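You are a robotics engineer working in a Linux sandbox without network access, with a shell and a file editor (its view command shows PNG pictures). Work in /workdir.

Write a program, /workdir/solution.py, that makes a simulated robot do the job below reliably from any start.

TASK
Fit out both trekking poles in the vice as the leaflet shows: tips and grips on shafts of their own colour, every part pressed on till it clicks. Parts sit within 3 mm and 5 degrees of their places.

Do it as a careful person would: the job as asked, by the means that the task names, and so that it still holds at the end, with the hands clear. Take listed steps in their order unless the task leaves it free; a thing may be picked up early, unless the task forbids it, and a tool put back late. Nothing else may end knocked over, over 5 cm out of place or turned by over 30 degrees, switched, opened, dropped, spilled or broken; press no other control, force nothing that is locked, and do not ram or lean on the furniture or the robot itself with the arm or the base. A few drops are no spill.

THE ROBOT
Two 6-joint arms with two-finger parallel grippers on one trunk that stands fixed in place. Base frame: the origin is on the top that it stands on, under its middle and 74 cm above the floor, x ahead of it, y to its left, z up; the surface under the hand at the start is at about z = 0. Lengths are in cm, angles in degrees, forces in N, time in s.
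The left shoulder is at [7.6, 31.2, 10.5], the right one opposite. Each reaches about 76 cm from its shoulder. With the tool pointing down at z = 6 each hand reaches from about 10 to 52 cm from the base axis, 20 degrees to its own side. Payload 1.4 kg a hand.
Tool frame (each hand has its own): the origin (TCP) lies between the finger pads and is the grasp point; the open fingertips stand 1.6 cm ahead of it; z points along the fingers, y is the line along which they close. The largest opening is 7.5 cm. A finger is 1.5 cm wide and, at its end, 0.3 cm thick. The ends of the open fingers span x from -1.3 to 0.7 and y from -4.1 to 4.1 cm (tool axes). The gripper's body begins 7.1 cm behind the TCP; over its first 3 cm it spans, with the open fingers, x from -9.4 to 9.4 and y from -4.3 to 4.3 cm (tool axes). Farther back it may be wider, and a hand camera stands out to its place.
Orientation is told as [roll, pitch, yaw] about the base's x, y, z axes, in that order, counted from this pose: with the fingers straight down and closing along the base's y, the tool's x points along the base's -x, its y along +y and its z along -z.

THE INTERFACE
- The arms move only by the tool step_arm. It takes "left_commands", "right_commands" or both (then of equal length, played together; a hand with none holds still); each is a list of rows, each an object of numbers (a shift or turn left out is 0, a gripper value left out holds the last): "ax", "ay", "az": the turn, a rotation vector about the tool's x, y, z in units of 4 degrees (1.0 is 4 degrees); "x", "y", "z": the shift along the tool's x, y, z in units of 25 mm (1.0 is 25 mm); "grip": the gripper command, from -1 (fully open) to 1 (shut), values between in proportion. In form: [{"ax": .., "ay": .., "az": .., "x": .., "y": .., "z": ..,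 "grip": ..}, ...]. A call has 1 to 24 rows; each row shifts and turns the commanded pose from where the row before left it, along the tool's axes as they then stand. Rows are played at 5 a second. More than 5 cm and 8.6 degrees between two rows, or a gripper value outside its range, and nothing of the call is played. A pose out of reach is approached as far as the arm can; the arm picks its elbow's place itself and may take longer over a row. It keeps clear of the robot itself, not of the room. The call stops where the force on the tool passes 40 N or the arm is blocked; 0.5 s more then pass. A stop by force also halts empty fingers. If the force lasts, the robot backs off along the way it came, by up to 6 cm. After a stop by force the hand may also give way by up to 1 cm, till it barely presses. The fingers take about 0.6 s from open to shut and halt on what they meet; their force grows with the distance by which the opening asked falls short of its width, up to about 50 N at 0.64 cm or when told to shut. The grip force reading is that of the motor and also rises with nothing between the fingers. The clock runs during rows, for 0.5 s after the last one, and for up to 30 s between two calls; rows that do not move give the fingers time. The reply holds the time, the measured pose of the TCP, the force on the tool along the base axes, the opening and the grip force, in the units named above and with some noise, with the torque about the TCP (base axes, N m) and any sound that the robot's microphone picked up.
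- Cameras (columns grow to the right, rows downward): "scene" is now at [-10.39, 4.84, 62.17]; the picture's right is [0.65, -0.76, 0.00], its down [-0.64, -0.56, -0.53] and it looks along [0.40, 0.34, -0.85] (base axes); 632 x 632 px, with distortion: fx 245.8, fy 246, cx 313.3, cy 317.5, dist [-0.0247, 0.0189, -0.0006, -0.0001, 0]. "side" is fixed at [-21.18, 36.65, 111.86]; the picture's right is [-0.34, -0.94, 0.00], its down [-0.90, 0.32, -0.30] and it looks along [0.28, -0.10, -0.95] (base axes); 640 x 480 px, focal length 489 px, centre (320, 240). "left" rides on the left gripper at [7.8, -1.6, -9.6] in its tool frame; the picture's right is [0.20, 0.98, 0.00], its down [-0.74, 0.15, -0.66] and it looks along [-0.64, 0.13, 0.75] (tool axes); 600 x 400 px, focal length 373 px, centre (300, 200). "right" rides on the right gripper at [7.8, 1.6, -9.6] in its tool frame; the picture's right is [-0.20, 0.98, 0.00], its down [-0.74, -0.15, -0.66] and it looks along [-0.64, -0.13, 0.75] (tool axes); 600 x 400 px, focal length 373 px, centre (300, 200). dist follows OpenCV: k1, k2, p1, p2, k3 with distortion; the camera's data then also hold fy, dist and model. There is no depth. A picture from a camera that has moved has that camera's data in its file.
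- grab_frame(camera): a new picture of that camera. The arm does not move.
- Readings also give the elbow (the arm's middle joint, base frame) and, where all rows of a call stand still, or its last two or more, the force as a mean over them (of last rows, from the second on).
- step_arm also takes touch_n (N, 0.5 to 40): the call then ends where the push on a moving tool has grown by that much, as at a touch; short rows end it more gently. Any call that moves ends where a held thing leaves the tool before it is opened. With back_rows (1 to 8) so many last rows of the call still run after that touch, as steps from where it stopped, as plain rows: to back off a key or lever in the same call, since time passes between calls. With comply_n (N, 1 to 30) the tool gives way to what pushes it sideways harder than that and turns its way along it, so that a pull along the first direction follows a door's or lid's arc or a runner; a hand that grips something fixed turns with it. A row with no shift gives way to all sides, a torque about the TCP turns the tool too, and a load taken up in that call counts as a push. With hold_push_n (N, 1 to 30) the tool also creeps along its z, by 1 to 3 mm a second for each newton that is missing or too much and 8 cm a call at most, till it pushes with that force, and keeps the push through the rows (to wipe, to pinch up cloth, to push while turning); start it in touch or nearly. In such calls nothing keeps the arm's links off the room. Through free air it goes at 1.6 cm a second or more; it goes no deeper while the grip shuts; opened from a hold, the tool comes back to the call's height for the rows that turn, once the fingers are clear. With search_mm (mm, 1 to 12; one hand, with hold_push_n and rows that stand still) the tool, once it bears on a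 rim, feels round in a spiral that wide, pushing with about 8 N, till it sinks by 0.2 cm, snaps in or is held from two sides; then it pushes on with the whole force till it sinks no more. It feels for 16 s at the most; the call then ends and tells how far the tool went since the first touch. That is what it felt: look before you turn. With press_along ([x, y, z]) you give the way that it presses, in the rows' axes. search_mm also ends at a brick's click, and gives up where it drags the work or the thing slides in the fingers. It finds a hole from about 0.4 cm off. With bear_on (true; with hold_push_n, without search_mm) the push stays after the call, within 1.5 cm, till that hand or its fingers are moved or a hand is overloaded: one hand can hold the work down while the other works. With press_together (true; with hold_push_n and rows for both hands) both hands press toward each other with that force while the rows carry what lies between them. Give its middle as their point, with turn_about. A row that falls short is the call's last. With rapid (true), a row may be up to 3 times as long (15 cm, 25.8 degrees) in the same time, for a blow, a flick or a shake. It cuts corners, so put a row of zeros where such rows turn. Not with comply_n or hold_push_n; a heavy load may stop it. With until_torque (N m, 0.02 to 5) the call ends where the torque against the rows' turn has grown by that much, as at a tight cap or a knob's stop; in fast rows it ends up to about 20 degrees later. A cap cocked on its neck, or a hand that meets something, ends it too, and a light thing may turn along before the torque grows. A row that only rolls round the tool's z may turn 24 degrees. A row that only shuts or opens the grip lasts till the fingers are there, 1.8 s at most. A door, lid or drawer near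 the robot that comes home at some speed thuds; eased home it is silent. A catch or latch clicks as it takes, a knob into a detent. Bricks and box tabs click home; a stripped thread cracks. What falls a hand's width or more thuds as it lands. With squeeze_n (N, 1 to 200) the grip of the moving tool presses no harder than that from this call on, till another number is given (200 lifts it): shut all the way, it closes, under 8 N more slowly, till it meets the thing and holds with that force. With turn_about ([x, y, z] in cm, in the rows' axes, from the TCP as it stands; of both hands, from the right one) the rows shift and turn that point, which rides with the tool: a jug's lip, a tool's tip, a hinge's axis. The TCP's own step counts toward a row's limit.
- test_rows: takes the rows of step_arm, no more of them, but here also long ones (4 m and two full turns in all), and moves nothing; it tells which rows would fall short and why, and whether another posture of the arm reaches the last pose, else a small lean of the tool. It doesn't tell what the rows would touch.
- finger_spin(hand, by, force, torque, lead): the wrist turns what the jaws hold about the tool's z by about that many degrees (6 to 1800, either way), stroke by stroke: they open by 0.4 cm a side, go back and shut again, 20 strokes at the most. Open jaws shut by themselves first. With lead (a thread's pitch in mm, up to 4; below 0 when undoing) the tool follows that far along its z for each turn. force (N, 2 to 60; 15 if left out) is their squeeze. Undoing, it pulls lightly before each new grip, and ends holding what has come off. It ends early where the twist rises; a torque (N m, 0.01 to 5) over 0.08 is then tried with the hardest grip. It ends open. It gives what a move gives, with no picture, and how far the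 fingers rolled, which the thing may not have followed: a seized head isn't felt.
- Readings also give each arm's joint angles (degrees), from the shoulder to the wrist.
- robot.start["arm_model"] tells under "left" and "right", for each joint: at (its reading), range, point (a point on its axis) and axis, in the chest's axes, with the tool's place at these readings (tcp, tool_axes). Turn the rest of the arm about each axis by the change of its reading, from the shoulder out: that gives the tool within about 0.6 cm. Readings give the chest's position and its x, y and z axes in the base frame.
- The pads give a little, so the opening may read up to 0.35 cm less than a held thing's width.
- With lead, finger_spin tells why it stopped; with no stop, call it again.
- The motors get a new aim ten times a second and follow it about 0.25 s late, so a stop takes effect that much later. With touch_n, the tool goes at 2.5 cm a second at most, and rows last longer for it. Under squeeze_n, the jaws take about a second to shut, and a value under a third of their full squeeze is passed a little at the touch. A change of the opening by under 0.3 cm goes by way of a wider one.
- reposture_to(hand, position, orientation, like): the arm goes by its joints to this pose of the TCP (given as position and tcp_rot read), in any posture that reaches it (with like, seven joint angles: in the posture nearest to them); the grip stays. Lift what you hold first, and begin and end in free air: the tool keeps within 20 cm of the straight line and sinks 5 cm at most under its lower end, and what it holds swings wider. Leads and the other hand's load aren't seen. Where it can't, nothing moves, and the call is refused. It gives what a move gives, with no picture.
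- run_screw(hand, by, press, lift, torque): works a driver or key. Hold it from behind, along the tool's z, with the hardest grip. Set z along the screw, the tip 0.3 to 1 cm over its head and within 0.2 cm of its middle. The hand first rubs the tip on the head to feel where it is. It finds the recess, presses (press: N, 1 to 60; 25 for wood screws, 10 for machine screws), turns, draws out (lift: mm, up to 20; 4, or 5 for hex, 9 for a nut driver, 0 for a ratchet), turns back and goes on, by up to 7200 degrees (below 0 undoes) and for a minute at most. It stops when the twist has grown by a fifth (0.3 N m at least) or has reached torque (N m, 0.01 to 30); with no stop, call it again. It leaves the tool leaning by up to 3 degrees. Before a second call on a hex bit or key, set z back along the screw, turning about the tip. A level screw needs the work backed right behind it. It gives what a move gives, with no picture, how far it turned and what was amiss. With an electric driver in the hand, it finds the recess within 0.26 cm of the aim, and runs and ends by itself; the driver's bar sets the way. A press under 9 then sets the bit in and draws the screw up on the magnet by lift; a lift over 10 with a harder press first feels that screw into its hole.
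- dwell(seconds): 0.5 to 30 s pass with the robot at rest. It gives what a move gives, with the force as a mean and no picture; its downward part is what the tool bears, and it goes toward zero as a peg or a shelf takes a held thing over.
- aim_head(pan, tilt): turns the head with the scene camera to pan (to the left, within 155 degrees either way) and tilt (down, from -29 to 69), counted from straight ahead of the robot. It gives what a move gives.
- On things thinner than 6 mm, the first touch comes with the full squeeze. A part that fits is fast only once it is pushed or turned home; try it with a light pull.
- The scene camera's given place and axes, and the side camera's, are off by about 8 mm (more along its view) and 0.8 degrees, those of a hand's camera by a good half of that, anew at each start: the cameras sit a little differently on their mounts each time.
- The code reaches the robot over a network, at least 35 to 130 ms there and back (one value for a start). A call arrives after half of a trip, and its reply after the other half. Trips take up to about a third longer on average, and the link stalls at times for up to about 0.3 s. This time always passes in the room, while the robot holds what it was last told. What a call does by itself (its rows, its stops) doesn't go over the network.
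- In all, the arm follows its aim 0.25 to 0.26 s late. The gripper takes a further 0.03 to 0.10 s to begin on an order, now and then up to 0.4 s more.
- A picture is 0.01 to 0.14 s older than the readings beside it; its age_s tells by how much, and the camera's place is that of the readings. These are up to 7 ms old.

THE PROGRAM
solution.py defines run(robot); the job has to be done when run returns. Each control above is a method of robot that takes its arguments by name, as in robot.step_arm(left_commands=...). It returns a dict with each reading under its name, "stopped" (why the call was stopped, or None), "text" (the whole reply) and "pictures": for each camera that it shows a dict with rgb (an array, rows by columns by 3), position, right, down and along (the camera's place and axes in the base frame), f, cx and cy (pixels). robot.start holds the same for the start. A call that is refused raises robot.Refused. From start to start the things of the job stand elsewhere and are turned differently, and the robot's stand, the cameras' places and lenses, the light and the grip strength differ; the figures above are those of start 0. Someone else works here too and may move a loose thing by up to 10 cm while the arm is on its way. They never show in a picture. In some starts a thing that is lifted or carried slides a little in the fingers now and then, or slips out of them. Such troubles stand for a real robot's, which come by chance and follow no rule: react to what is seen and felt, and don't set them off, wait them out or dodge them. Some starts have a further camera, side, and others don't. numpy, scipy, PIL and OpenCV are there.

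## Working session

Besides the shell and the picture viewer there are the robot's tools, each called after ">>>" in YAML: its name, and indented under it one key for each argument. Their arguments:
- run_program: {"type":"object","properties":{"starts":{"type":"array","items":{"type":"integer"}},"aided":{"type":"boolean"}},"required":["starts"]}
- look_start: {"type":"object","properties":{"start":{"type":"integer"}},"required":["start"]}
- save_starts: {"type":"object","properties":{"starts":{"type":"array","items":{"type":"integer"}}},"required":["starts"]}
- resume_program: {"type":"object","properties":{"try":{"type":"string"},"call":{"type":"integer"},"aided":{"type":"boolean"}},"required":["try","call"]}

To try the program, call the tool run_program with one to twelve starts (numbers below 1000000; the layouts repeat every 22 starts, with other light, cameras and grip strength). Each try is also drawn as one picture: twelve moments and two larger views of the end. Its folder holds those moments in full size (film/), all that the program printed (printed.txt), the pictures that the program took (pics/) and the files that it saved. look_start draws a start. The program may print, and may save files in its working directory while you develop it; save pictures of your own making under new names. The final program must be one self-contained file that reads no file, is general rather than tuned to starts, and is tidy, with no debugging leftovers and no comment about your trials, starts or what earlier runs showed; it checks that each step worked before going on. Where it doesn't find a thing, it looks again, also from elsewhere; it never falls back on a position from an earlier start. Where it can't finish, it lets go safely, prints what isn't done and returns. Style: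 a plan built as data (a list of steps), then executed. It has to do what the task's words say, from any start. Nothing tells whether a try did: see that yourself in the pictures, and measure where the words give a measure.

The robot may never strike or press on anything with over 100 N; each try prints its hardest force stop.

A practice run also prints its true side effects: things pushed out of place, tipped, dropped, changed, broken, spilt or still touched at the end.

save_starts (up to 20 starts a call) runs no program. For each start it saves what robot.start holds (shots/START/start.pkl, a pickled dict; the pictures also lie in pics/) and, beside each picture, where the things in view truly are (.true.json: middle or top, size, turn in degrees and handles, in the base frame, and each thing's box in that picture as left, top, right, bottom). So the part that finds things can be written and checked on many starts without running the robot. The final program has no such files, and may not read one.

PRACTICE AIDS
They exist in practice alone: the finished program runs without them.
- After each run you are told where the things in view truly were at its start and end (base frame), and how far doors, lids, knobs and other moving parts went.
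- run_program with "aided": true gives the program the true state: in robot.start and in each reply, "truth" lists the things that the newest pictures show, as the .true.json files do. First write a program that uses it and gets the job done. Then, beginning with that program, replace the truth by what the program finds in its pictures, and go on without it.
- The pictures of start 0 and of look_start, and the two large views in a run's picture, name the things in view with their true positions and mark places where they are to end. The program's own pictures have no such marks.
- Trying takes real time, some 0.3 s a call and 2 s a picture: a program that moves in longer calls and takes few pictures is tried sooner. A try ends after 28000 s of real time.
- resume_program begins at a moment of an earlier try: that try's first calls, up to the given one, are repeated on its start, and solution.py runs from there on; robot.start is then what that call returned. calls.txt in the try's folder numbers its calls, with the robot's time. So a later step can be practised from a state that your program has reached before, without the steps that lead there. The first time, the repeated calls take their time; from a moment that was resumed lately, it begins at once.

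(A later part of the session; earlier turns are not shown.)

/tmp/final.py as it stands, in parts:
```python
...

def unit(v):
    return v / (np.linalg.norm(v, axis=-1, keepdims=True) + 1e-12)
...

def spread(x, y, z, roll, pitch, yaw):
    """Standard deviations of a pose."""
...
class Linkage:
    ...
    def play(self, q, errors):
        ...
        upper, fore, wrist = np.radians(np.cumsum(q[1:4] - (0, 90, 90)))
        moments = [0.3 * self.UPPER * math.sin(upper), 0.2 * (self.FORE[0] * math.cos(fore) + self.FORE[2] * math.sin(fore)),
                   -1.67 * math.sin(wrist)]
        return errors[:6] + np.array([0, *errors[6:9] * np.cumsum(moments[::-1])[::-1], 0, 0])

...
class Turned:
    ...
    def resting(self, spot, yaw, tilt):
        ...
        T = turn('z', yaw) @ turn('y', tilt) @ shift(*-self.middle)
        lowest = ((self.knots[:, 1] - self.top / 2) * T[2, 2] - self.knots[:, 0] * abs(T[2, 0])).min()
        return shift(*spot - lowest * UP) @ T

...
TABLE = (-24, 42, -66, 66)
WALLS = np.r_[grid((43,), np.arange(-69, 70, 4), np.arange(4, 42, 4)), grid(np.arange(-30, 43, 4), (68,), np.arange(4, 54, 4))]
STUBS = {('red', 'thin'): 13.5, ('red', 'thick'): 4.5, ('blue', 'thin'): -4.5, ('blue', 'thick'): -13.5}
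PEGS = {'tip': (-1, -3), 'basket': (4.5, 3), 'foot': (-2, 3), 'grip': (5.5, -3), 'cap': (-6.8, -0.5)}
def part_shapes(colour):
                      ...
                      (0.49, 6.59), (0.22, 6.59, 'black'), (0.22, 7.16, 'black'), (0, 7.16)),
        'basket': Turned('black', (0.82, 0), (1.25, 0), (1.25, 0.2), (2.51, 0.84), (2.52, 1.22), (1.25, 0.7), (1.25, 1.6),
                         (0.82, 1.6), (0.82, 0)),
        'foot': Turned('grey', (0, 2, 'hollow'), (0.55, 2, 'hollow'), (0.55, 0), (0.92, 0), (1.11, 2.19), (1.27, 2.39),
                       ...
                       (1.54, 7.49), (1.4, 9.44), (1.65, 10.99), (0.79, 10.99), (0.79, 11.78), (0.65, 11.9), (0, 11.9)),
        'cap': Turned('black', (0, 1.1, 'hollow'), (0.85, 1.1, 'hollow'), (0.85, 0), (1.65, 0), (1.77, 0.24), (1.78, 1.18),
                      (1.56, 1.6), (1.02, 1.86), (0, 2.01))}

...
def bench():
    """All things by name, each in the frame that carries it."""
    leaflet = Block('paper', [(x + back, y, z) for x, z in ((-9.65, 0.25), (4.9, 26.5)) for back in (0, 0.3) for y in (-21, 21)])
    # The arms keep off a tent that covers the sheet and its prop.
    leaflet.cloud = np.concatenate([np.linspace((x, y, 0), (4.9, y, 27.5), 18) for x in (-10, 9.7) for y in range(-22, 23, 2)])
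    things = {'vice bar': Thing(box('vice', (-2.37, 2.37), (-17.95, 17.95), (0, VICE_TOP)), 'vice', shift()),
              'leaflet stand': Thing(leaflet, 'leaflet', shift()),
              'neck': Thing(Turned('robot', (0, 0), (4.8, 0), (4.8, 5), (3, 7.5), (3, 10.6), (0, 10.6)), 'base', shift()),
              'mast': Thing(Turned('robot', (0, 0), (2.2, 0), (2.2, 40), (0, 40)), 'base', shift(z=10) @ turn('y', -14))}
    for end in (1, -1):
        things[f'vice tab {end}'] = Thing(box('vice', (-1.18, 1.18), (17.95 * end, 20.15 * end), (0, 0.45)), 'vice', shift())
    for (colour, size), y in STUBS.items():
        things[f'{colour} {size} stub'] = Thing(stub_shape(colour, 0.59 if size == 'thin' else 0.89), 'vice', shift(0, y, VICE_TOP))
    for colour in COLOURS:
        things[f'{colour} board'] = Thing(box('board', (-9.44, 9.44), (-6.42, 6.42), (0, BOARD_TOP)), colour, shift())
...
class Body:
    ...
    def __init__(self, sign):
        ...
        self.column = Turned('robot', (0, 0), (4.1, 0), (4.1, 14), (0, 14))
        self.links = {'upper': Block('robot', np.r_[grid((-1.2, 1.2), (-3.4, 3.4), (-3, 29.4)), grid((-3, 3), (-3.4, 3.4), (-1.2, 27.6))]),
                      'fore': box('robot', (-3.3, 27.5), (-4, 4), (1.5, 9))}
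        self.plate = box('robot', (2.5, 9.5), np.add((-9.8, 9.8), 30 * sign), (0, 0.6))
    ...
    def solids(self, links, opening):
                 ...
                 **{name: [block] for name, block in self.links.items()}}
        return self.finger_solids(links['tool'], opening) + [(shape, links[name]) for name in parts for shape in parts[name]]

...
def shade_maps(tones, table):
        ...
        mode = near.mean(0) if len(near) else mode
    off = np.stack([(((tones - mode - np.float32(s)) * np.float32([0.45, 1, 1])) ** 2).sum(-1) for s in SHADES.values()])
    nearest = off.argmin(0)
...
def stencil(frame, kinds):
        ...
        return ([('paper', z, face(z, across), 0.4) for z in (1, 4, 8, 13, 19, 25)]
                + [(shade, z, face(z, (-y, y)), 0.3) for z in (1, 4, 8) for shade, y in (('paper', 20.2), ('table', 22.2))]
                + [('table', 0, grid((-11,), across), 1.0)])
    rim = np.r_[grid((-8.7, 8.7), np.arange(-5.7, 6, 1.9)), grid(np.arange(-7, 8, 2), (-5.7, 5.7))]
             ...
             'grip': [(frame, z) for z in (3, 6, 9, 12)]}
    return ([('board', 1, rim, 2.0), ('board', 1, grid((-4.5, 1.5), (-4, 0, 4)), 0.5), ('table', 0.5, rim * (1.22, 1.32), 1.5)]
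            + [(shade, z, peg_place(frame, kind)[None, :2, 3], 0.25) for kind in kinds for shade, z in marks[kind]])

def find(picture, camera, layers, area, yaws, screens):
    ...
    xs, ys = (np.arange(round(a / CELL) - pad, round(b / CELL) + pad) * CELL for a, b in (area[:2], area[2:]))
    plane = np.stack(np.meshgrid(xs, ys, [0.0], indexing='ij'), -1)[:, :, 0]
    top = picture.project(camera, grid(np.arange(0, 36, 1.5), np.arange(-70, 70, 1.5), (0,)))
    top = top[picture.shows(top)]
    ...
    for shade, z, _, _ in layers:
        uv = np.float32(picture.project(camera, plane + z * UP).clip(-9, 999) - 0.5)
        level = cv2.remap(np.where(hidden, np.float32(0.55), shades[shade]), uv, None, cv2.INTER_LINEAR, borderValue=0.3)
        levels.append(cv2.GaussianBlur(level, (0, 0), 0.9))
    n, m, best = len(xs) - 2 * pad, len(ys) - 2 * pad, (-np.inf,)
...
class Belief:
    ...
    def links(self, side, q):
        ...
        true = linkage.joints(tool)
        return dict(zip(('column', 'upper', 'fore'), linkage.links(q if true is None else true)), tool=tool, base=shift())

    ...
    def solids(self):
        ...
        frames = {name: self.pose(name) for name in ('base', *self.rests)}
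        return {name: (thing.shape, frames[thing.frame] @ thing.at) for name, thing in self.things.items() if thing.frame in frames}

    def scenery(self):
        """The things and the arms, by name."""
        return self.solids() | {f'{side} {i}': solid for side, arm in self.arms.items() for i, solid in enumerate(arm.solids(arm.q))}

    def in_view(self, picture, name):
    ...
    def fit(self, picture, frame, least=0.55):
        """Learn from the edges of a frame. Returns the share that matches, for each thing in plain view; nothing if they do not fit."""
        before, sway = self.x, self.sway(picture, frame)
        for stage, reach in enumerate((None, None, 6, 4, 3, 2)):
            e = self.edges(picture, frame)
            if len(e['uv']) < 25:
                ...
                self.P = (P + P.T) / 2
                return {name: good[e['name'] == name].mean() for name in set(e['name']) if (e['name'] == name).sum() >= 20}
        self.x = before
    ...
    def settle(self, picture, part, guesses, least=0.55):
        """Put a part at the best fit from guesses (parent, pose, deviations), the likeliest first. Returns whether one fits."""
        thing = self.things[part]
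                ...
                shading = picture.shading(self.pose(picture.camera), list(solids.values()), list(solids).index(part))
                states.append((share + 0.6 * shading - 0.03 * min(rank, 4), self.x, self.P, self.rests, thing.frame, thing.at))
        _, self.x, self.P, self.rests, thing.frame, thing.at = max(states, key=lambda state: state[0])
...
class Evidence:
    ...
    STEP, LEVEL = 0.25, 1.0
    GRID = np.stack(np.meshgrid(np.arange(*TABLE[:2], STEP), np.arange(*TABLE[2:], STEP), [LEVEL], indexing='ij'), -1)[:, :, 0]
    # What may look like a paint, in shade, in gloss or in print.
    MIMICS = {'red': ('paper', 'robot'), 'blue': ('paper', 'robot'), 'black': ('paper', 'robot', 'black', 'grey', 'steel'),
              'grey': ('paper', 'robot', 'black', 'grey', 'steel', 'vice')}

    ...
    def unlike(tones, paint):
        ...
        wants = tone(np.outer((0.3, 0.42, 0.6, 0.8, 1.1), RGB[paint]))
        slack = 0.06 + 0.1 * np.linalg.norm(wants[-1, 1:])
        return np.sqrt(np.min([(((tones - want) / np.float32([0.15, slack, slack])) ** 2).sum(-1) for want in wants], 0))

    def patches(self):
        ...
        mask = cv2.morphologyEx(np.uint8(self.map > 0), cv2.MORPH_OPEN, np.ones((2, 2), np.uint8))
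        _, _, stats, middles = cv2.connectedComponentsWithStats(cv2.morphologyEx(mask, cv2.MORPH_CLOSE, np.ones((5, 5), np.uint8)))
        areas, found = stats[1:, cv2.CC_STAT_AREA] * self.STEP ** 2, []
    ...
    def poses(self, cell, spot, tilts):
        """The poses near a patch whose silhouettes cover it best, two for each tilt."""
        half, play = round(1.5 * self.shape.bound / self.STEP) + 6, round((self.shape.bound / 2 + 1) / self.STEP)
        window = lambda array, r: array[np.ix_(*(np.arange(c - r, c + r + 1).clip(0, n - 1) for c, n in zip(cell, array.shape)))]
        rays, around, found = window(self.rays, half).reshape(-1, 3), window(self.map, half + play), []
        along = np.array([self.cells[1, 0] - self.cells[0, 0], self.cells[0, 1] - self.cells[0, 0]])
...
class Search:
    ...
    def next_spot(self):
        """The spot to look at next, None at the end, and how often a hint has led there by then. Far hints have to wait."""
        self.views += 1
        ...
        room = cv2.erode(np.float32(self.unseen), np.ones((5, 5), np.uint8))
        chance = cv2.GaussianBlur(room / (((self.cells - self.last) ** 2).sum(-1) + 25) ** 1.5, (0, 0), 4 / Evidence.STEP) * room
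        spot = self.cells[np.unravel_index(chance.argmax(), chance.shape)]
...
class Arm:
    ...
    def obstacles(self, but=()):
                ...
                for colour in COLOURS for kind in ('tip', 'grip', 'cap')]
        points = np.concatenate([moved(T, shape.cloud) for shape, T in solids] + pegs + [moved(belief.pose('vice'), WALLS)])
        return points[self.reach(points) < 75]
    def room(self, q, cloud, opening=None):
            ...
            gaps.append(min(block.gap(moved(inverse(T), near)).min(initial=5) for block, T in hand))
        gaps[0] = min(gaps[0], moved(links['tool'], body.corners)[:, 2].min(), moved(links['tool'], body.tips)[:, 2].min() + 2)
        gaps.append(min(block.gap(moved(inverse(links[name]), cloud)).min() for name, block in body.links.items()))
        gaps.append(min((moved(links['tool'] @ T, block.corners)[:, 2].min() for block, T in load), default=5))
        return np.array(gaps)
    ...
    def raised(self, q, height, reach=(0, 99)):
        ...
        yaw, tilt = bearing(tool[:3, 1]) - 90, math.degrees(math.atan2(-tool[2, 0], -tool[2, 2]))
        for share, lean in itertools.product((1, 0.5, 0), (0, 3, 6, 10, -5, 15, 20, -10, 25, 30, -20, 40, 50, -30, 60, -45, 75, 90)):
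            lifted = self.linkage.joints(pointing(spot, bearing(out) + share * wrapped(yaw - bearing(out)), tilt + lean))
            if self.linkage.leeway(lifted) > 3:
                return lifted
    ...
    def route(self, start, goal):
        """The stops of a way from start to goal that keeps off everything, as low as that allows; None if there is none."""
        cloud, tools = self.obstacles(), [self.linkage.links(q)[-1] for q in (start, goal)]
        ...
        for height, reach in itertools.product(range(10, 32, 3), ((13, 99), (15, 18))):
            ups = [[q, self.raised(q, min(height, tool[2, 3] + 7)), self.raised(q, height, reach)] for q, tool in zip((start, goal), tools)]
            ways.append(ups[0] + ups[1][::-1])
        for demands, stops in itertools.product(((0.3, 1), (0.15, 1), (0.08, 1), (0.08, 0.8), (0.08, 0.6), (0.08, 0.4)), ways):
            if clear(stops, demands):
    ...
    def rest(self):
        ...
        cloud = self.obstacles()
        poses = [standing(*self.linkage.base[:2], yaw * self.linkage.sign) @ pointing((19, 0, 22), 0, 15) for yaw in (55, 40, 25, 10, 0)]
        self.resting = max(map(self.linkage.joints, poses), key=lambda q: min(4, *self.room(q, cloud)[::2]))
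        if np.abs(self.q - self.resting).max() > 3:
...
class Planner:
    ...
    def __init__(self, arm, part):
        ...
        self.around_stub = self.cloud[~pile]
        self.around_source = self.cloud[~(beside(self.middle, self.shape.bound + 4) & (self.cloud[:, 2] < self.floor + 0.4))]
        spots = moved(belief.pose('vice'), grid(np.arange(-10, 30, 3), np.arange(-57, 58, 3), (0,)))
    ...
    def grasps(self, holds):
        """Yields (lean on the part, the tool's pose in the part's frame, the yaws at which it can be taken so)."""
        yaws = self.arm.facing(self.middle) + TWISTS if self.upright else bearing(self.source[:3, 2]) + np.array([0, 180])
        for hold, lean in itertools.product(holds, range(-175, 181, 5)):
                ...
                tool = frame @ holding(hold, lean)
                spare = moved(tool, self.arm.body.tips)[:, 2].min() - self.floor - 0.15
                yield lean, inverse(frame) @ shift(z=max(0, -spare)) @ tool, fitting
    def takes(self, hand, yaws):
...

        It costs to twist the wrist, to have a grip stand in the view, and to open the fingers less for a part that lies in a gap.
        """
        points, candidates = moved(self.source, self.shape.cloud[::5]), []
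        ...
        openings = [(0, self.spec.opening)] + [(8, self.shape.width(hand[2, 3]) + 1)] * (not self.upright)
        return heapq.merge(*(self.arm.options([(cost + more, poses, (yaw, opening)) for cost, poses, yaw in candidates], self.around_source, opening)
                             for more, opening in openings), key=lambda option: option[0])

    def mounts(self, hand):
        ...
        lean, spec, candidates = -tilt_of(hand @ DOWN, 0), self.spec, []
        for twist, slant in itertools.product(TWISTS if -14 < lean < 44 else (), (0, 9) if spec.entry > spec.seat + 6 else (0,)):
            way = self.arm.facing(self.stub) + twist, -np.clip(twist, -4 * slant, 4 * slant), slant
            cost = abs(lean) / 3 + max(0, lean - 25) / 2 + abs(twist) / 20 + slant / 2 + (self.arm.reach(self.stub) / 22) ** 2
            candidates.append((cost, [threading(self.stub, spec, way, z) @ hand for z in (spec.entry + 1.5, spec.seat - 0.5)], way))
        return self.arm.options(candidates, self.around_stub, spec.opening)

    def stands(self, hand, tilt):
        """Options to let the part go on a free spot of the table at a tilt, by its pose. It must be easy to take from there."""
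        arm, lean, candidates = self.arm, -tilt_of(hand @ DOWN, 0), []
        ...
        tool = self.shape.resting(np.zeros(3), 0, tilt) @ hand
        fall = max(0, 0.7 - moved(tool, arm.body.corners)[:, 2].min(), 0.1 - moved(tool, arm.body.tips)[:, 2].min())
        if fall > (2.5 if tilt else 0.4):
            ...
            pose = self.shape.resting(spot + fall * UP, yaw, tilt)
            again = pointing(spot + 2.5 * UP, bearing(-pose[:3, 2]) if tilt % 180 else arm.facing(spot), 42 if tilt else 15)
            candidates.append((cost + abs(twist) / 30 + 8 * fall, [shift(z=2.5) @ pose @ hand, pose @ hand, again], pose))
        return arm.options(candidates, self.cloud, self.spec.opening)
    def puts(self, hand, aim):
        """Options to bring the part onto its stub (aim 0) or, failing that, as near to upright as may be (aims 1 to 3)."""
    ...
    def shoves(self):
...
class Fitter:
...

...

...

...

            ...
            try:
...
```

```bash
cd /workdir && cp /tmp/final.py /tmp/before.py && python3 - <<'E'
exec(open('dev/ed.py').read())
sub('p1',"""        moments = [0.3 * self.UPPER * math.sin(upper), 0.2 * (self.FORE[0] * math.cos(fore) + self.FORE[2] * math.sin(fore)),
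""","""        moments = [0.3 * self.UPPER * math.sin(upper),
                   0.2 * (self.FORE[0] * math.cos(fore) + self.FORE[2] * math.sin(fore)),
""")
sub('p3',"np.arange(4, 42, 4)), grid(np.arange(-30","np.arange(4, 42, 4)),\n              grid(np.arange(-30")
sub('p3',"""(2.52, 1.22), (1.25, 0.7), (1.25, 1.6),
                         (0.82, 1.6)""","""(2.52, 1.22), (1.25, 0.7),
                         (1.25, 1.6), (0.82, 1.6)""")
sub('p3',"""(1.77, 0.24), (1.78, 1.18),
                      (1.56""","""(1.77, 0.24),
                      (1.78, 1.18), (1.56""")
sub('p3',"""    leaflet = Block('paper', [(x + back, y, z) for x, z in ((-9.65, 0.25), (4.9, 26.5)) for back in (0, 0.3) for y in (-21, 21)])
""","""    leaflet = Block('paper', [(x + back, y, z) for x, z in ((-9.65, 0.25), (4.9, 26.5))
                              for back in (0, 0.3) for y in (-21, 21)])
""")
sub('p3',"(4.9, y, 27.5), 18) for x in","(4.9, y, 27.5), 18)\n                                    for x in")
sub('p3',"""    things = {'vice bar'""","""    neck = Turned('robot', (0, 0), (4.8, 0), (4.8, 5), (3, 7.5), (3, 10.6), (0, 10.6))
    mast = Turned('robot', (0, 0), (2.2, 0), (2.2, 40), (0, 40))
    things = {'vice bar'""")
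sub('p3',"Thing(Turned('robot', (0, 0), (4.8, 0), (4.8, 5), (3, 7.5), (3, 10.6), (0, 10.6)), 'base'","Thing(neck, 'base'")
sub('p3',"Thing(Turned('robot', (0, 0), (2.2, 0), (2.2, 40), (0, 40)), 'base'","Thing(mast, 'base'")
sub('p3',"""        things[f'vice tab {end}'] = Thing(box('vice', (-1.18, 1.18), (17.95 * end, 20.15 * end), (0, 0.45)), 'vice', shift())
""","""        tab = box('vice', (-1.18, 1.18), (17.95 * end, 20.15 * end), (0, 0.45))
        things[f'vice tab {end}'] = Thing(tab, 'vice', shift())
""")
sub('p3',"""        things[f'{colour} {size} stub'] = Thing(stub_shape(colour, 0.59 if size == 'thin' else 0.89), 'vice', shift(0, y, VICE_TOP))
""","""        stub = stub_shape(colour, 0.59 if size == 'thin' else 0.89)
        things[f'{colour} {size} stub'] = Thing(stub, 'vice', shift(0, y, VICE_TOP))
""")
sub('p3',"""        self.links = {'upper': Block('robot', np.r_[grid((-1.2, 1.2), (-3.4, 3.4), (-3, 29.4)), grid((-3, 3), (-3.4, 3.4), (-1.2, 27.6))]),
                      'fore': box""","""        upper = np.r_[grid((-1.2, 1.2), (-3.4, 3.4), (-3, 29.4)), grid((-3, 3), (-3.4, 3.4), (-1.2, 27.6))]
        self.links = {'upper': Block('robot', upper), 'fore': box""")
sub('p3',"""        return self.finger_solids(links['tool'], opening) + [(shape, links[name]) for name in parts for shape in parts[name]]""",
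"""        rigid = [(shape, links[name]) for name in parts for shape in parts[name]]
        return self.finger_solids(links['tool'], opening) + rigid""")
sub('p4',"""    off = np.stack([(((tones - mode - np.float32(s)) * np.float32([0.45, 1, 1])) ** 2).sum(-1) for s in SHADES.values()])""",
"""    weights = np.float32([0.45, 1, 1])
    off = np.stack([(((tones - mode - np.float32(shade)) * weights) ** 2).sum(-1) for shade in SHADES.values()])""")
sub('p4',"for z in (1, 4, 8) for shade, y in","for z in (1, 4, 8)\n                   for shade, y in")
sub('p4',"""(-4, 0, 4)), 0.5), ('table', 0.5, rim""","""(-4, 0, 4)), 0.5),\n             ('table', 0.5, rim""")
sub('p4',"""        level = cv2.remap(np.where(hidden, np.float32(0.55), shades[shade]), uv, None, cv2.INTER_LINEAR, borderValue=0.3)
        levels.append(cv2.GaussianBlur(level, (0, 0), 0.9))""","""        shown = np.where(hidden, np.float32(0.55), shades[shade])
        levels.append(cv2.GaussianBlur(cv2.remap(shown, uv, None, cv2.INTER_LINEAR, borderValue=0.3), (0, 0), 0.9))""")
sub('p5',"""        return dict(zip(('column', 'upper', 'fore'), linkage.links(q if true is None else true)), tool=tool, base=shift())""",
"""        column, upper, fore, *_ = linkage.links(q if true is None else true)
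        return {'base': shift(), 'column': column, 'upper': upper, 'fore': fore, 'tool': tool}""")
sub('p5',"@ thing.at) for name, thing in self.things.items() if thing.frame in frames}","@ thing.at)\n                for name, thing in self.things.items() if thing.frame in frames}")
sub('p5',"{f'{side} {i}': solid for side, arm in self.arms.items() for i","{f'{side} {i}': solid for side, arm in self.arms.items()\n                                for i")
sub('p5','''"""Learn from the edges of a frame. Returns the share that matches, for each thing in plain view; nothing if they do not fit."""''',
'''"""Learn from the edges of a frame.

        Returns the share of them that matches, for each thing in plain view; nothing if they do not fit.
        """''')
sub('p5',"""                return {name: good[e['name'] == name].mean() for name in set(e['name']) if (e['name'] == name).sum() >= 20}""",
"""                things = {name: good[e['name'] == name] for name in set(e['name'])}
                return {name: edges.mean() for name, edges in things.items() if len(edges) >= 20}""")
sub('p5','''"""Put a part at the best fit from guesses (parent, pose, deviations), the likeliest first. Returns whether one fits."""''',
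'''"""Put a part at the best fit of guesses (parent, pose, deviations), likeliest first; returns whether one fits."""'''.replace("Put a part at the best fit of guesses (parent, pose, deviations), likeliest first; returns whether one fits.","Place a part by the best of guesses (parent, pose, deviations), likeliest first; returns if one fits."))
sub('p5',"""                states.append((share + 0.6 * shading - 0.03 * min(rank, 4), self.x, self.P, self.rests, thing.frame, thing.at))""",
"""                score = share + 0.6 * shading - 0.03 * min(rank, 4)
                states.append((score, self.x, self.P, self.rests, thing.frame, thing.at))""")
sub('p5b',"""    GRID = np.stack(np.meshgrid(np.arange(*TABLE[:2], STEP), np.arange(*TABLE[2:], STEP), [LEVEL], indexing='ij'), -1)[:, :, 0]""",
"""    GRID = plane(np.arange(*TABLE[:2], STEP), np.arange(*TABLE[2:], STEP), LEVEL)""")
sub('p1',"""def spread(""",'''def plane(xs, ys, z):
    """Points on a level, as an array of xs by ys by 3."""
    return np.stack(np.meshgrid(xs, ys, [z], indexing='ij'), -1)[:, :, 0]


def spread(''')
sub('p4',"""    plane = np.stack(np.meshgrid(xs, ys, [0.0], indexing='ij'), -1)[:, :, 0]
""","")
sub('p4',"picture.project(camera, plane + z * UP)","picture.project(camera, plane(xs, ys, z))")
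sub('p5b',"""'blue': ('paper', 'robot'), 'black': ('paper',""","""'blue': ('paper', 'robot'),\n              'black': ('paper',""")
sub('p5b',"""        slack = 0.06 + 0.1 * np.linalg.norm(wants[-1, 1:])
        return np.sqrt(np.min([(((tones - want) / np.float32([0.15, slack, slack])) ** 2).sum(-1) for want in wants], 0))""",
"""        slack = 0.06 + 0.1 * np.linalg.norm(wants[-1, 1:])
        deviations = np.float32([0.15, slack, slack])
        return np.sqrt(np.min([(((tones - want) / deviations) ** 2).sum(-1) for want in wants], 0))""")
sub('p5b',"""        _, _, stats, middles = cv2.connectedComponentsWithStats(cv2.morphologyEx(mask, cv2.MORPH_CLOSE, np.ones((5, 5), np.uint8)))""",
"""        mask = cv2.morphologyEx(mask, cv2.MORPH_CLOSE, np.ones((5, 5), np.uint8))
        _, _, stats, middles = cv2.connectedComponentsWithStats(mask)""")
sub('p5b',"""        half, play = round(1.5 * self.shape.bound / self.STEP) + 6, round((self.shape.bound / 2 + 1) / self.STEP)
        window = lambda array, r: array[np.ix_(*(np.arange(c - r, c + r + 1).clip(0, n - 1) for c, n in zip(cell, array.shape)))]
""","""        def window(array, r):
            return array[np.ix_(*(np.arange(c - r, c + r + 1).clip(0, n - 1) for c, n in zip(cell, array.shape)))]

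        half, play = round(1.5 * self.shape.bound / self.STEP) + 6, round((self.shape.bound / 2 + 1) / self.STEP)
""")
sub('p5b','''"""The spot to look at next, None at the end, and how often a hint has led there by then. Far hints have to wait."""''',
'''"""The spot to look at next (None at the end) and how often a hint has led there. Far hints have to wait."""''')
sub('p5b',"""        chance = cv2.GaussianBlur(room / (((self.cells - self.last) ** 2).sum(-1) + 25) ** 1.5, (0, 0), 4 / Evidence.STEP) * room""",
"""        chance = room / (((self.cells - self.last) ** 2).sum(-1) + 25) ** 1.5
        chance = cv2.GaussianBlur(chance, (0, 0), 4 / Evidence.STEP) * room""")
sub('p6',"""        points = np.concatenate([moved(T, shape.cloud) for shape, T in solids] + pegs + [moved(belief.pose('vice'), WALLS)])""",
"""        walls = moved(belief.pose('vice'), WALLS)
        points = np.concatenate([*(moved(T, shape.cloud) for shape, T in solids), *pegs, walls])""")
sub('p6',"""        gaps[0] = min(gaps[0], moved(links['tool'], body.corners)[:, 2].min(), moved(links['tool'], body.tips)[:, 2].min() + 2)
""","""        gaps[0] = min(gaps[0], lowest(links['tool'], body.corners), lowest(links['tool'], body.tips) + 2)
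""")
sub('p6',"moved(links['tool'] @ T, block.corners)[:, 2].min() for block","lowest(links['tool'] @ T, block.corners) for block")
sub('p1',"""def unit(v):""","""def lowest(T, points):
    return moved(T, points)[:, 2].min()


def unit(v):""")
sub('p7',"moved(tool, self.arm.body.tips)[:, 2].min() - self.floor","lowest(tool, self.arm.body.tips) - self.floor")
sub('p7',"0.7 - moved(tool, arm.body.corners)[:, 2].min(), 0.1 - moved(tool, arm.body.tips)[:, 2].min())","0.7 - lowest(tool, arm.body.corners), 0.1 - lowest(tool, arm.body.tips))")
sub('p2',"""        lowest = ((self.knots""","""        bottom = ((self.knots""")
sub('p2',"spot - lowest * UP","spot - bottom * UP")
sub('p6',"""        for share, lean in itertools.product((1, 0.5, 0), (0, 3, 6, 10, -5, 15, 20, -10, 25, 30, -20, 40, 50, -30, 60, -45, 75, 90)):
            lifted = self.linkage.joints(pointing(spot, bearing(out) + share * wrapped(yaw - bearing(out)), tilt + lean))
""","""        twist = wrapped(yaw - bearing(out))
        leans = 0, 3, 6, 10, -5, 15, 20, -10, 25, 30, -20, 40, 50, -30, 60, -45, 75, 90
        for share, lean in itertools.product((1, 0.5, 0), leans):
            lifted = self.linkage.joints(pointing(spot, bearing(out) + share * twist, tilt + lean))
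""")
sub('p6','''"""The stops of a way from start to goal that keeps off everything, as low as that allows; None if there is none."""''',
'''"""The stops of the lowest way from start to goal that keeps off everything; None if there is none."""''')
sub('p6',"self.raised(q, height, reach)] for q, tool","self.raised(q, height, reach)]\n                   for q, tool")
sub('p6',"""        for demands, stops in itertools.product(((0.3, 1), (0.15, 1), (0.08, 1), (0.08, 0.8), (0.08, 0.6), (0.08, 0.4)), ways):""",
"""        lessening = (0.3, 1), (0.15, 1), (0.08, 1), (0.08, 0.8), (0.08, 0.6), (0.08, 0.4)
        for demands, stops in itertools.product(lessening, ways):""")
sub('p6',"@ pointing((19, 0, 22), 0, 15) for yaw in","@ pointing((19, 0, 22), 0, 15)\n                 for yaw in")
sub('p7',"""        self.around_source = self.cloud[~(beside(self.middle, self.shape.bound + 4) & (self.cloud[:, 2] < self.floor + 0.4))]""",
"""        ground = beside(self.middle, self.shape.bound + 4) & (self.cloud[:, 2] < self.floor + 0.4)
        self.around_source = self.cloud[~ground]""")
sub('p7',"""        yaws = self.arm.facing(self.middle) + TWISTS if self.upright else bearing(self.source[:3, 2]) + np.array([0, 180])""",
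"""        along = bearing(self.source[:3, 2])
        yaws = self.arm.facing(self.middle) + TWISTS if self.upright else (along, along + 180)""")
sub('p7',"""        It costs to twist the wrist, to have a grip stand in the view, and to open the fingers less for a part that lies in a gap.
""","""        It costs to twist the wrist, to have a grip stand in the view, and to open the fingers less, as for a
        part that lies in a gap.
""")
sub('p7',"""        return heapq.merge(*(self.arm.options([(cost + more, poses, (yaw, opening)) for cost, poses, yaw in candidates], self.around_source, opening)
                             for more, opening in openings), key=lambda option: option[0])""",
"""        options = [self.arm.options([(cost + more, poses, (yaw, opening)) for cost, poses, yaw in candidates],
                                    self.around_source, opening) for more, opening in openings]
        return heapq.merge(*options, key=lambda option: option[0])""")
sub('p7',"""        for twist, slant in itertools.product(TWISTS if -14 < lean < 44 else (), (0, 9) if spec.entry > spec.seat + 6 else (0,)):
            way = self.arm.facing(self.stub) + twist, -np.clip(twist, -4 * slant, 4 * slant), slant
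            cost = abs(lean) / 3 + max(0, lean - 25) / 2 + abs(twist) / 20 + slant / 2 + (self.arm.reach(self.stub) / 22) ** 2
            candidates.append((cost, [threading(self.stub, spec, way, z) @ hand for z in (spec.entry + 1.5, spec.seat - 0.5)], way))
""","""        cost = abs(lean) / 3 + max(0, lean - 25) / 2 + (self.arm.reach(self.stub) / 22) ** 2
        slants = (0, 9) if spec.entry > spec.seat + 6 else (0,)
        for twist, slant in itertools.product(TWISTS if -14 < lean < 44 else (), slants):
            way = self.arm.facing(self.stub) + twist, -np.clip(twist, -4 * slant, 4 * slant), slant
            poses = [threading(self.stub, spec, way, z) @ hand for z in (spec.entry + 1.5, spec.seat - 0.5)]
            candidates.append((cost + abs(twist) / 20 + slant / 2, poses, way))
""")
sub('p7','''"""Options to let the part go on a free spot of the table at a tilt, by its pose. It must be easy to take from there."""''',
'''"""Options to let the part go at a tilt, on a free spot from which it is easy to take again, by its pose."""''')
sub('p7',"""            again = pointing(spot + 2.5 * UP, bearing(-pose[:3, 2]) if tilt % 180 else arm.facing(spot), 42 if tilt else 15)
            candidates.append((cost + abs(twist) / 30 + 8 * fall, [shift(z=2.5) @ pose @ hand, pose @ hand, again], pose))""",
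"""            heading = bearing(-pose[:3, 2]) if tilt % 180 else arm.facing(spot)
            poses = [shift(z=2.5) @ pose @ hand, pose @ hand, pointing(spot + 2.5 * UP, heading, 42 if tilt else 15)]
            candidates.append((cost + abs(twist) / 30 + 8 * fall, poses, pose))""")
sub('p7','''"""Options to bring the part onto its stub (aim 0) or, failing that, as near to upright as may be (aims 1 to 3)."""''',
'''"""Options to bring the part onto its stub (aim 0), or to leave it upright, halfway up or upside down (1 to 3)."""'''.replace("Options to bring the part onto its stub (aim 0), or to leave it upright, halfway up or upside down (1 to 3).","Options to bring the part onto its stub (aim 0) or leave it upright, halfway or upside down (1 to 3)."))
sub('p7',"""        arm, points, others, candidates = self.arm, moved(self.source, self.shape.cloud), cKDTree(self.around_source), []
""","""        arm, candidates = self.arm, []
        points, others = moved(self.source, self.shape.cloud), cKDTree(self.around_source)
""")
sub('p7',"""                    candidates.append((cost + abs(twist) / 60, [shift(z=4) @ tool, tool, shift(*7 * way) @ tool], (tool, 7 * way)))""",
"""                    poses = [shift(z=4) @ tool, tool, shift(*7 * way) @ tool]
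                    candidates.append((cost + abs(twist) / 60, poses, (tool, 7 * way)))""")
sub('p7','''    def view(self, target, lowest, aside=False):
        """A picture from where the hand camera sees a point well, if need be from aside, with the fingers well clear."""''',
'''    def view(self, target, height, aside=False):
        """A picture from where the hand camera sees a point well, with the fingers at least so high."""''')
sub('p7',"""        screens = cKDTree(cloud[(np.linalg.norm((cloud - target)[:, :2], axis=1) > 3) & (cloud[:, 2] > target[2] + 1.5)])
        for z, lean, back, twist in grid(lowest + np.array([0, 2, 4, 7, 10]), (-35, -20, -8, 0, 10, 20, 30), (0, 3, 6, 9, 13, 18), (-35, 0, 20, 50)):
            spot = np.r_[target[:2] - unit(out) * min(back, np.linalg.norm(out) - 11), z]
""","""        around = cloud[np.linalg.norm((cloud - target)[:, :2], axis=1) > 3]
        screens = cKDTree(around[around[:, 2] > target[2] + 1.5])
        for up, lean, back, twist in grid((0, 2, 4, 7, 10), (-35, -20, -8, 0, 10, 20, 30), (0, 3, 6, 9, 13, 18),
                                          (-35, 0, 20, 50)):
            spot = np.r_[target[:2] - unit(out) * min(back, np.linalg.norm(out) - 11), height + up]
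""")
sub('p7',"def measure(self, frame, target, lowest):","def measure(self, frame, target, height):")
sub('p7',"target), lowest, attempt == 1)","target), height, attempt == 1)")
sub('p7',"""            if self.spot(frame, picture, belief.pose(picture.camera), (x - 13, x + 13, y - 13, y + 13)) and self.check(picture, frame):""",
"""            area = x - 13, x + 13, y - 13, y + 13
            if self.spot(frame, picture, belief.pose(picture.camera), area) and self.check(picture, frame):""")
sub('p7',"""        for lowest, reach in ((17, 21), (13, 14)):
            self.measure('vice', spots[np.abs(arm.reach(moved(self.belief.pose('vice'), spots)) - reach).argmin()], lowest)""",
"""        for height, reach in ((17, 21), (13, 14)):
            reaches = arm.reach(moved(self.belief.pose('vice'), spots))
            self.measure('vice', spots[np.abs(reaches - reach).argmin()], height)""")
sub('p7','''"""Look at a loose part afresh; returns whether it lies as thought, upside down or as other guesses say. If not, it is lost."""''',
'''"""Look at a loose part afresh; it is lost unless it lies as thought, upside down or as other guesses say."""''')
sub('p7',"""        guesses = [('base', T, spread(0.35, 0.35, 0.15, 3, 3, 3)) for T in (pose, pose @ shift(z=shape.top) @ turn('y', 180))]""",
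"""        flipped = pose @ shift(z=shape.top) @ turn('y', 180)
        guesses = [('base', T, spread(0.35, 0.35, 0.15, 3, 3, 3)) for T in (pose, flipped)]""")
sub('p7',"""        guesses = [('base', shift(x, y, z), spread(0.15, 0.15, 0.5, 3, 3, 0)) for z in np.arange(spec.seat, spec.entry + 0.5)]
        guesses += [('base', standing(x, y, yaw) @ shift(z=spec.entry - 0.4) @ turn('y', tilt), spread(0.15, 0.15, 0.2, 7, 7, 7))
                    for tilt, yaw in grid((20, 40), range(0, 360, 30))]
""","""        threaded = [shift(x, y, z) for z in np.arange(spec.seat, spec.entry + 0.5)]
        askew = [standing(x, y, yaw) @ shift(z=spec.entry - 0.4) @ turn('y', tilt)
                 for tilt, yaw in grid((20, 40), range(0, 360, 30))]
        guesses = ([('base', pose, spread(0.15, 0.15, 0.5, 3, 3, 0)) for pose in threaded]
                   + [('base', pose, spread(0.15, 0.15, 0.2, 7, 7, 7)) for pose in askew])
""")
sub('p7',"""            found = self.seek(other, 4)
            belief.things[other].at, belief.things[other].frame = (belief.pose(other), 'base') if found else (shift(), 'missing')""",
"""            stray = belief.things[other]
            stray.frame, stray.at = ('base', belief.pose(other)) if self.seek(other, 4) else ('missing', shift())""")
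sub('p7',"""        belief, side = self.belief, self.arm.side
        held = inverse(self.arm.tool()) @ belief.pose(part)
        guess = lambda doubt, slid=0: (side, held @ shift(z=-slid), spread(0.15 * doubt, 0.05, 0.15 * doubt, 1, 2 * doubt, 0))
        return (belief.settle(picture, part, [guess(1)], 0.72)
                or belief.settle(picture, part, [guess(1), guess(3), guess(8), guess(6, 2.5), guess(6, 5)]))""",
"""        held = inverse(self.arm.tool()) @ self.belief.pose(part)
        guesses = [(self.arm.side, held @ shift(z=-slid), spread(0.15 * doubt, 0.05, 0.15 * doubt, 1, 2 * doubt, 0))
                   for doubt, slid in ((1, 0), (3, 0), (8, 0), (6, 2.5), (6, 5))]
        return self.belief.settle(picture, part, guesses[:1], 0.72) or self.belief.settle(picture, part, guesses)""")
sub('p7','''"""The best move of a part, if any: the arm, the tool's pose in the part's frame, and the yaw and the opening for taking it."""''',
'''"""The best move of a part, if any: the arm, the tool's pose in the part's frame, the yaw and the opening."""''')
sub('p7',"""        held = [part for part in PARTS if self.belief.things[part].frame == 'part' and self.arm.load]
        steps = [functools.partial(step, part) for part in held for step in ([self.let_go] if self.on_stub(part) else [self.recover, self.put])]
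""","""        held = [part for part in PARTS if self.belief.things[part].frame == 'part' and self.arm.load]
        steps = [functools.partial(step, part) for part in held
                 for step in ([self.let_go] if self.on_stub(part) else [self.recover, self.put])]
""")
E
cat src/p*.py > /tmp/final.py; awk 'length>120 {print length": "FILENAME":"FNR": "$0}' src/p*.py | cut -c1-200; grep -n "lowest\|plane\b" src/*.py | cut -c1-150
cat > dev/lint.py <<'E'
import ast,sys,builtins,symtable,collections,re
src=open(sys.argv[1]).read(); tree=ast.parse(src)
top=symtable.symtable(src,'x','exec'); G={s.get_name() for s in top.get_symbols() if s.is_assigned() or s.is_imported() or s.is_namespace()}
def walk(t):
    for s in t.get_symbols():
        n=s.get_name()
        if s.is_global() and s.is_referenced() and n not in G and not hasattr(builtins,n): print('undefined',n,t.get_name())
        if t.get_type()=='function' and s.is_local() and n in G: print('shadows',n,'in',t.get_name(),t.get_lineno())
    for c in t.get_children(): walk(c)
walk(top)
words=collections.Counter(re.findall(r'\w+',src))
for n in ast.walk(tree):
    if isinstance(n,(ast.FunctionDef,ast.ClassDef)):
        if words[n.name]<2 and n.name!='run': print('unused',n.name)
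        if isinstance(n,ast.FunctionDef):
            st={x.id for x in ast.walk(n) if isinstance(x,ast.Name) and isinstance(x.ctx,ast.Store)}|{a.arg for a in n.args.args}
            ld={x.id for x in ast.walk(n) if isinstance(x,ast.Name) and isinstance(x.ctx,ast.Load)}
            if st-ld-{'_','self'}: print('unused local',n.name,st-ld-{'_','self'})
    if isinstance(n,ast.Attribute) and isinstance(n.ctx,ast.Store) and words[n.attr]<2: print('unused attr',n.attr)
for g in G:
    if words[g]<2 and g!='run': print('unused global',g)
E
python3 dev/lint.py /tmp/final.py
```

```text
src/p1_geometry.py:89:def lowest(T, points):
src/p1_geometry.py:119:def plane(xs, ys, z):
src/p4_pictures.py:218:        uv = np.float32(picture.project(camera, plane(xs, ys, z)).clip(-9, 999) - 0.5)
src/p5b_stray.py:12:    GRID = plane(np.arange(*TABLE[:2], STEP), np.arange(*TABLE[2:], STEP), LEVEL)
src/p6_arm.py:127:        gaps[0] = min(gaps[0], lowest(links['tool'], body.corners), lowest(links['tool'], body.tips) + 2)
src/p6_arm.py:129:        gaps.append(min((lowest(links['tool'] @ T, block.corners) for block, T in load), default=5))
src/p6_arm.py:177:        """The stops of the lowest way from start to goal that keeps off everything; None if there is none."""
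src/p7_job.py:79:                spare = lowest(tool, self.arm.body.tips) - self.floor - 0.15
src/p7_job.py:116:        fall = max(0, 0.7 - lowest(tool, arm.body.corners), 0.1 - lowest(tool, arm.body.tips))
shadows i in turn 38
shadows i in edges 246
shadows colour in part_shapes 338
shadows colour in stub_shape 352
shadows colour in peg_place 357
shadows kind in peg_place 357
shadows colour in bench 362
shadows kind in bench 362
shadows name in solids 418
shadows name in __init__ 479
shadows colour in outline 520
shadows i in shade_maps 593
shadows name in shade_maps 593
shadows kind in stencil 607
shadows i in find 627
shadows i in genexpr 649
shadows name in pose 722
shadows name in solids 740
shadows i in scenery 746
shadows name in in_view 751
shadows name in edges 756
shadows i in edges 756
shadows name in fit 792
shadows part in settle 820
shadows name in __init__ 852
shadows name in read 975
shadows name in obstacles 1063
shadows colour in obstacles 1063
shadows kind in obstacles 1063
shadows name in room 1075
shadows name in genexpr 1086
shadows i in route 1134
shadows part in __init__ 1245
shadows colour in __init__ 1245
shadows kind in __init__ 1245
shadows name in __init__ 1245
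shadows i in __init__ 1245
shadows kind in spot 1375
shadows part in lose 1412
shadows part in check 1416
shadows part in confirm 1467
shadows part in seek_on_stub 1480
shadows part in seek 1496
shadows part in locate 1527
shadows colour in locate 1527
shadows name in locate 1527
shadows part in see_held 1548
shadows part in see_at_vice 1555
shadows part in choose 1561
shadows part in shove 1575
shadows part in take 1599
shadows part in stub 1637
shadows colour in stub 1637
shadows kind in stub 1637
shadows part in on_stub 1641
shadows part in put 1650
shadows part in let_go 1662
shadows part in set_down 1669
shadows part in over_stub 1679
shadows part in mount 1683
shadows part in press 1696
shadows colour in press 1696
shadows kind in press 1696
shadows part in straighten 1718
shadows part in holds_fast 1728
shadows part in recover 1737
shadows part in fit_out 1761
shadows part in give_up 1784
shadows name in run 1802
```

```bash
cd /workdir && sed -i 's/python3 -m pyflakes solution.py 2>\/dev\/null | head; //' dev/build.sh && dev/build.sh "dict(tip=.4,basket=.25,foot=.3,grip=.35,cap=.3,shove=.1,board=.05,when=[0,1,1,1,2,2,2,3])" 11; rm -rf dev/src_v7; cp -r src dev/src_v7
```

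```text
(no output)
```

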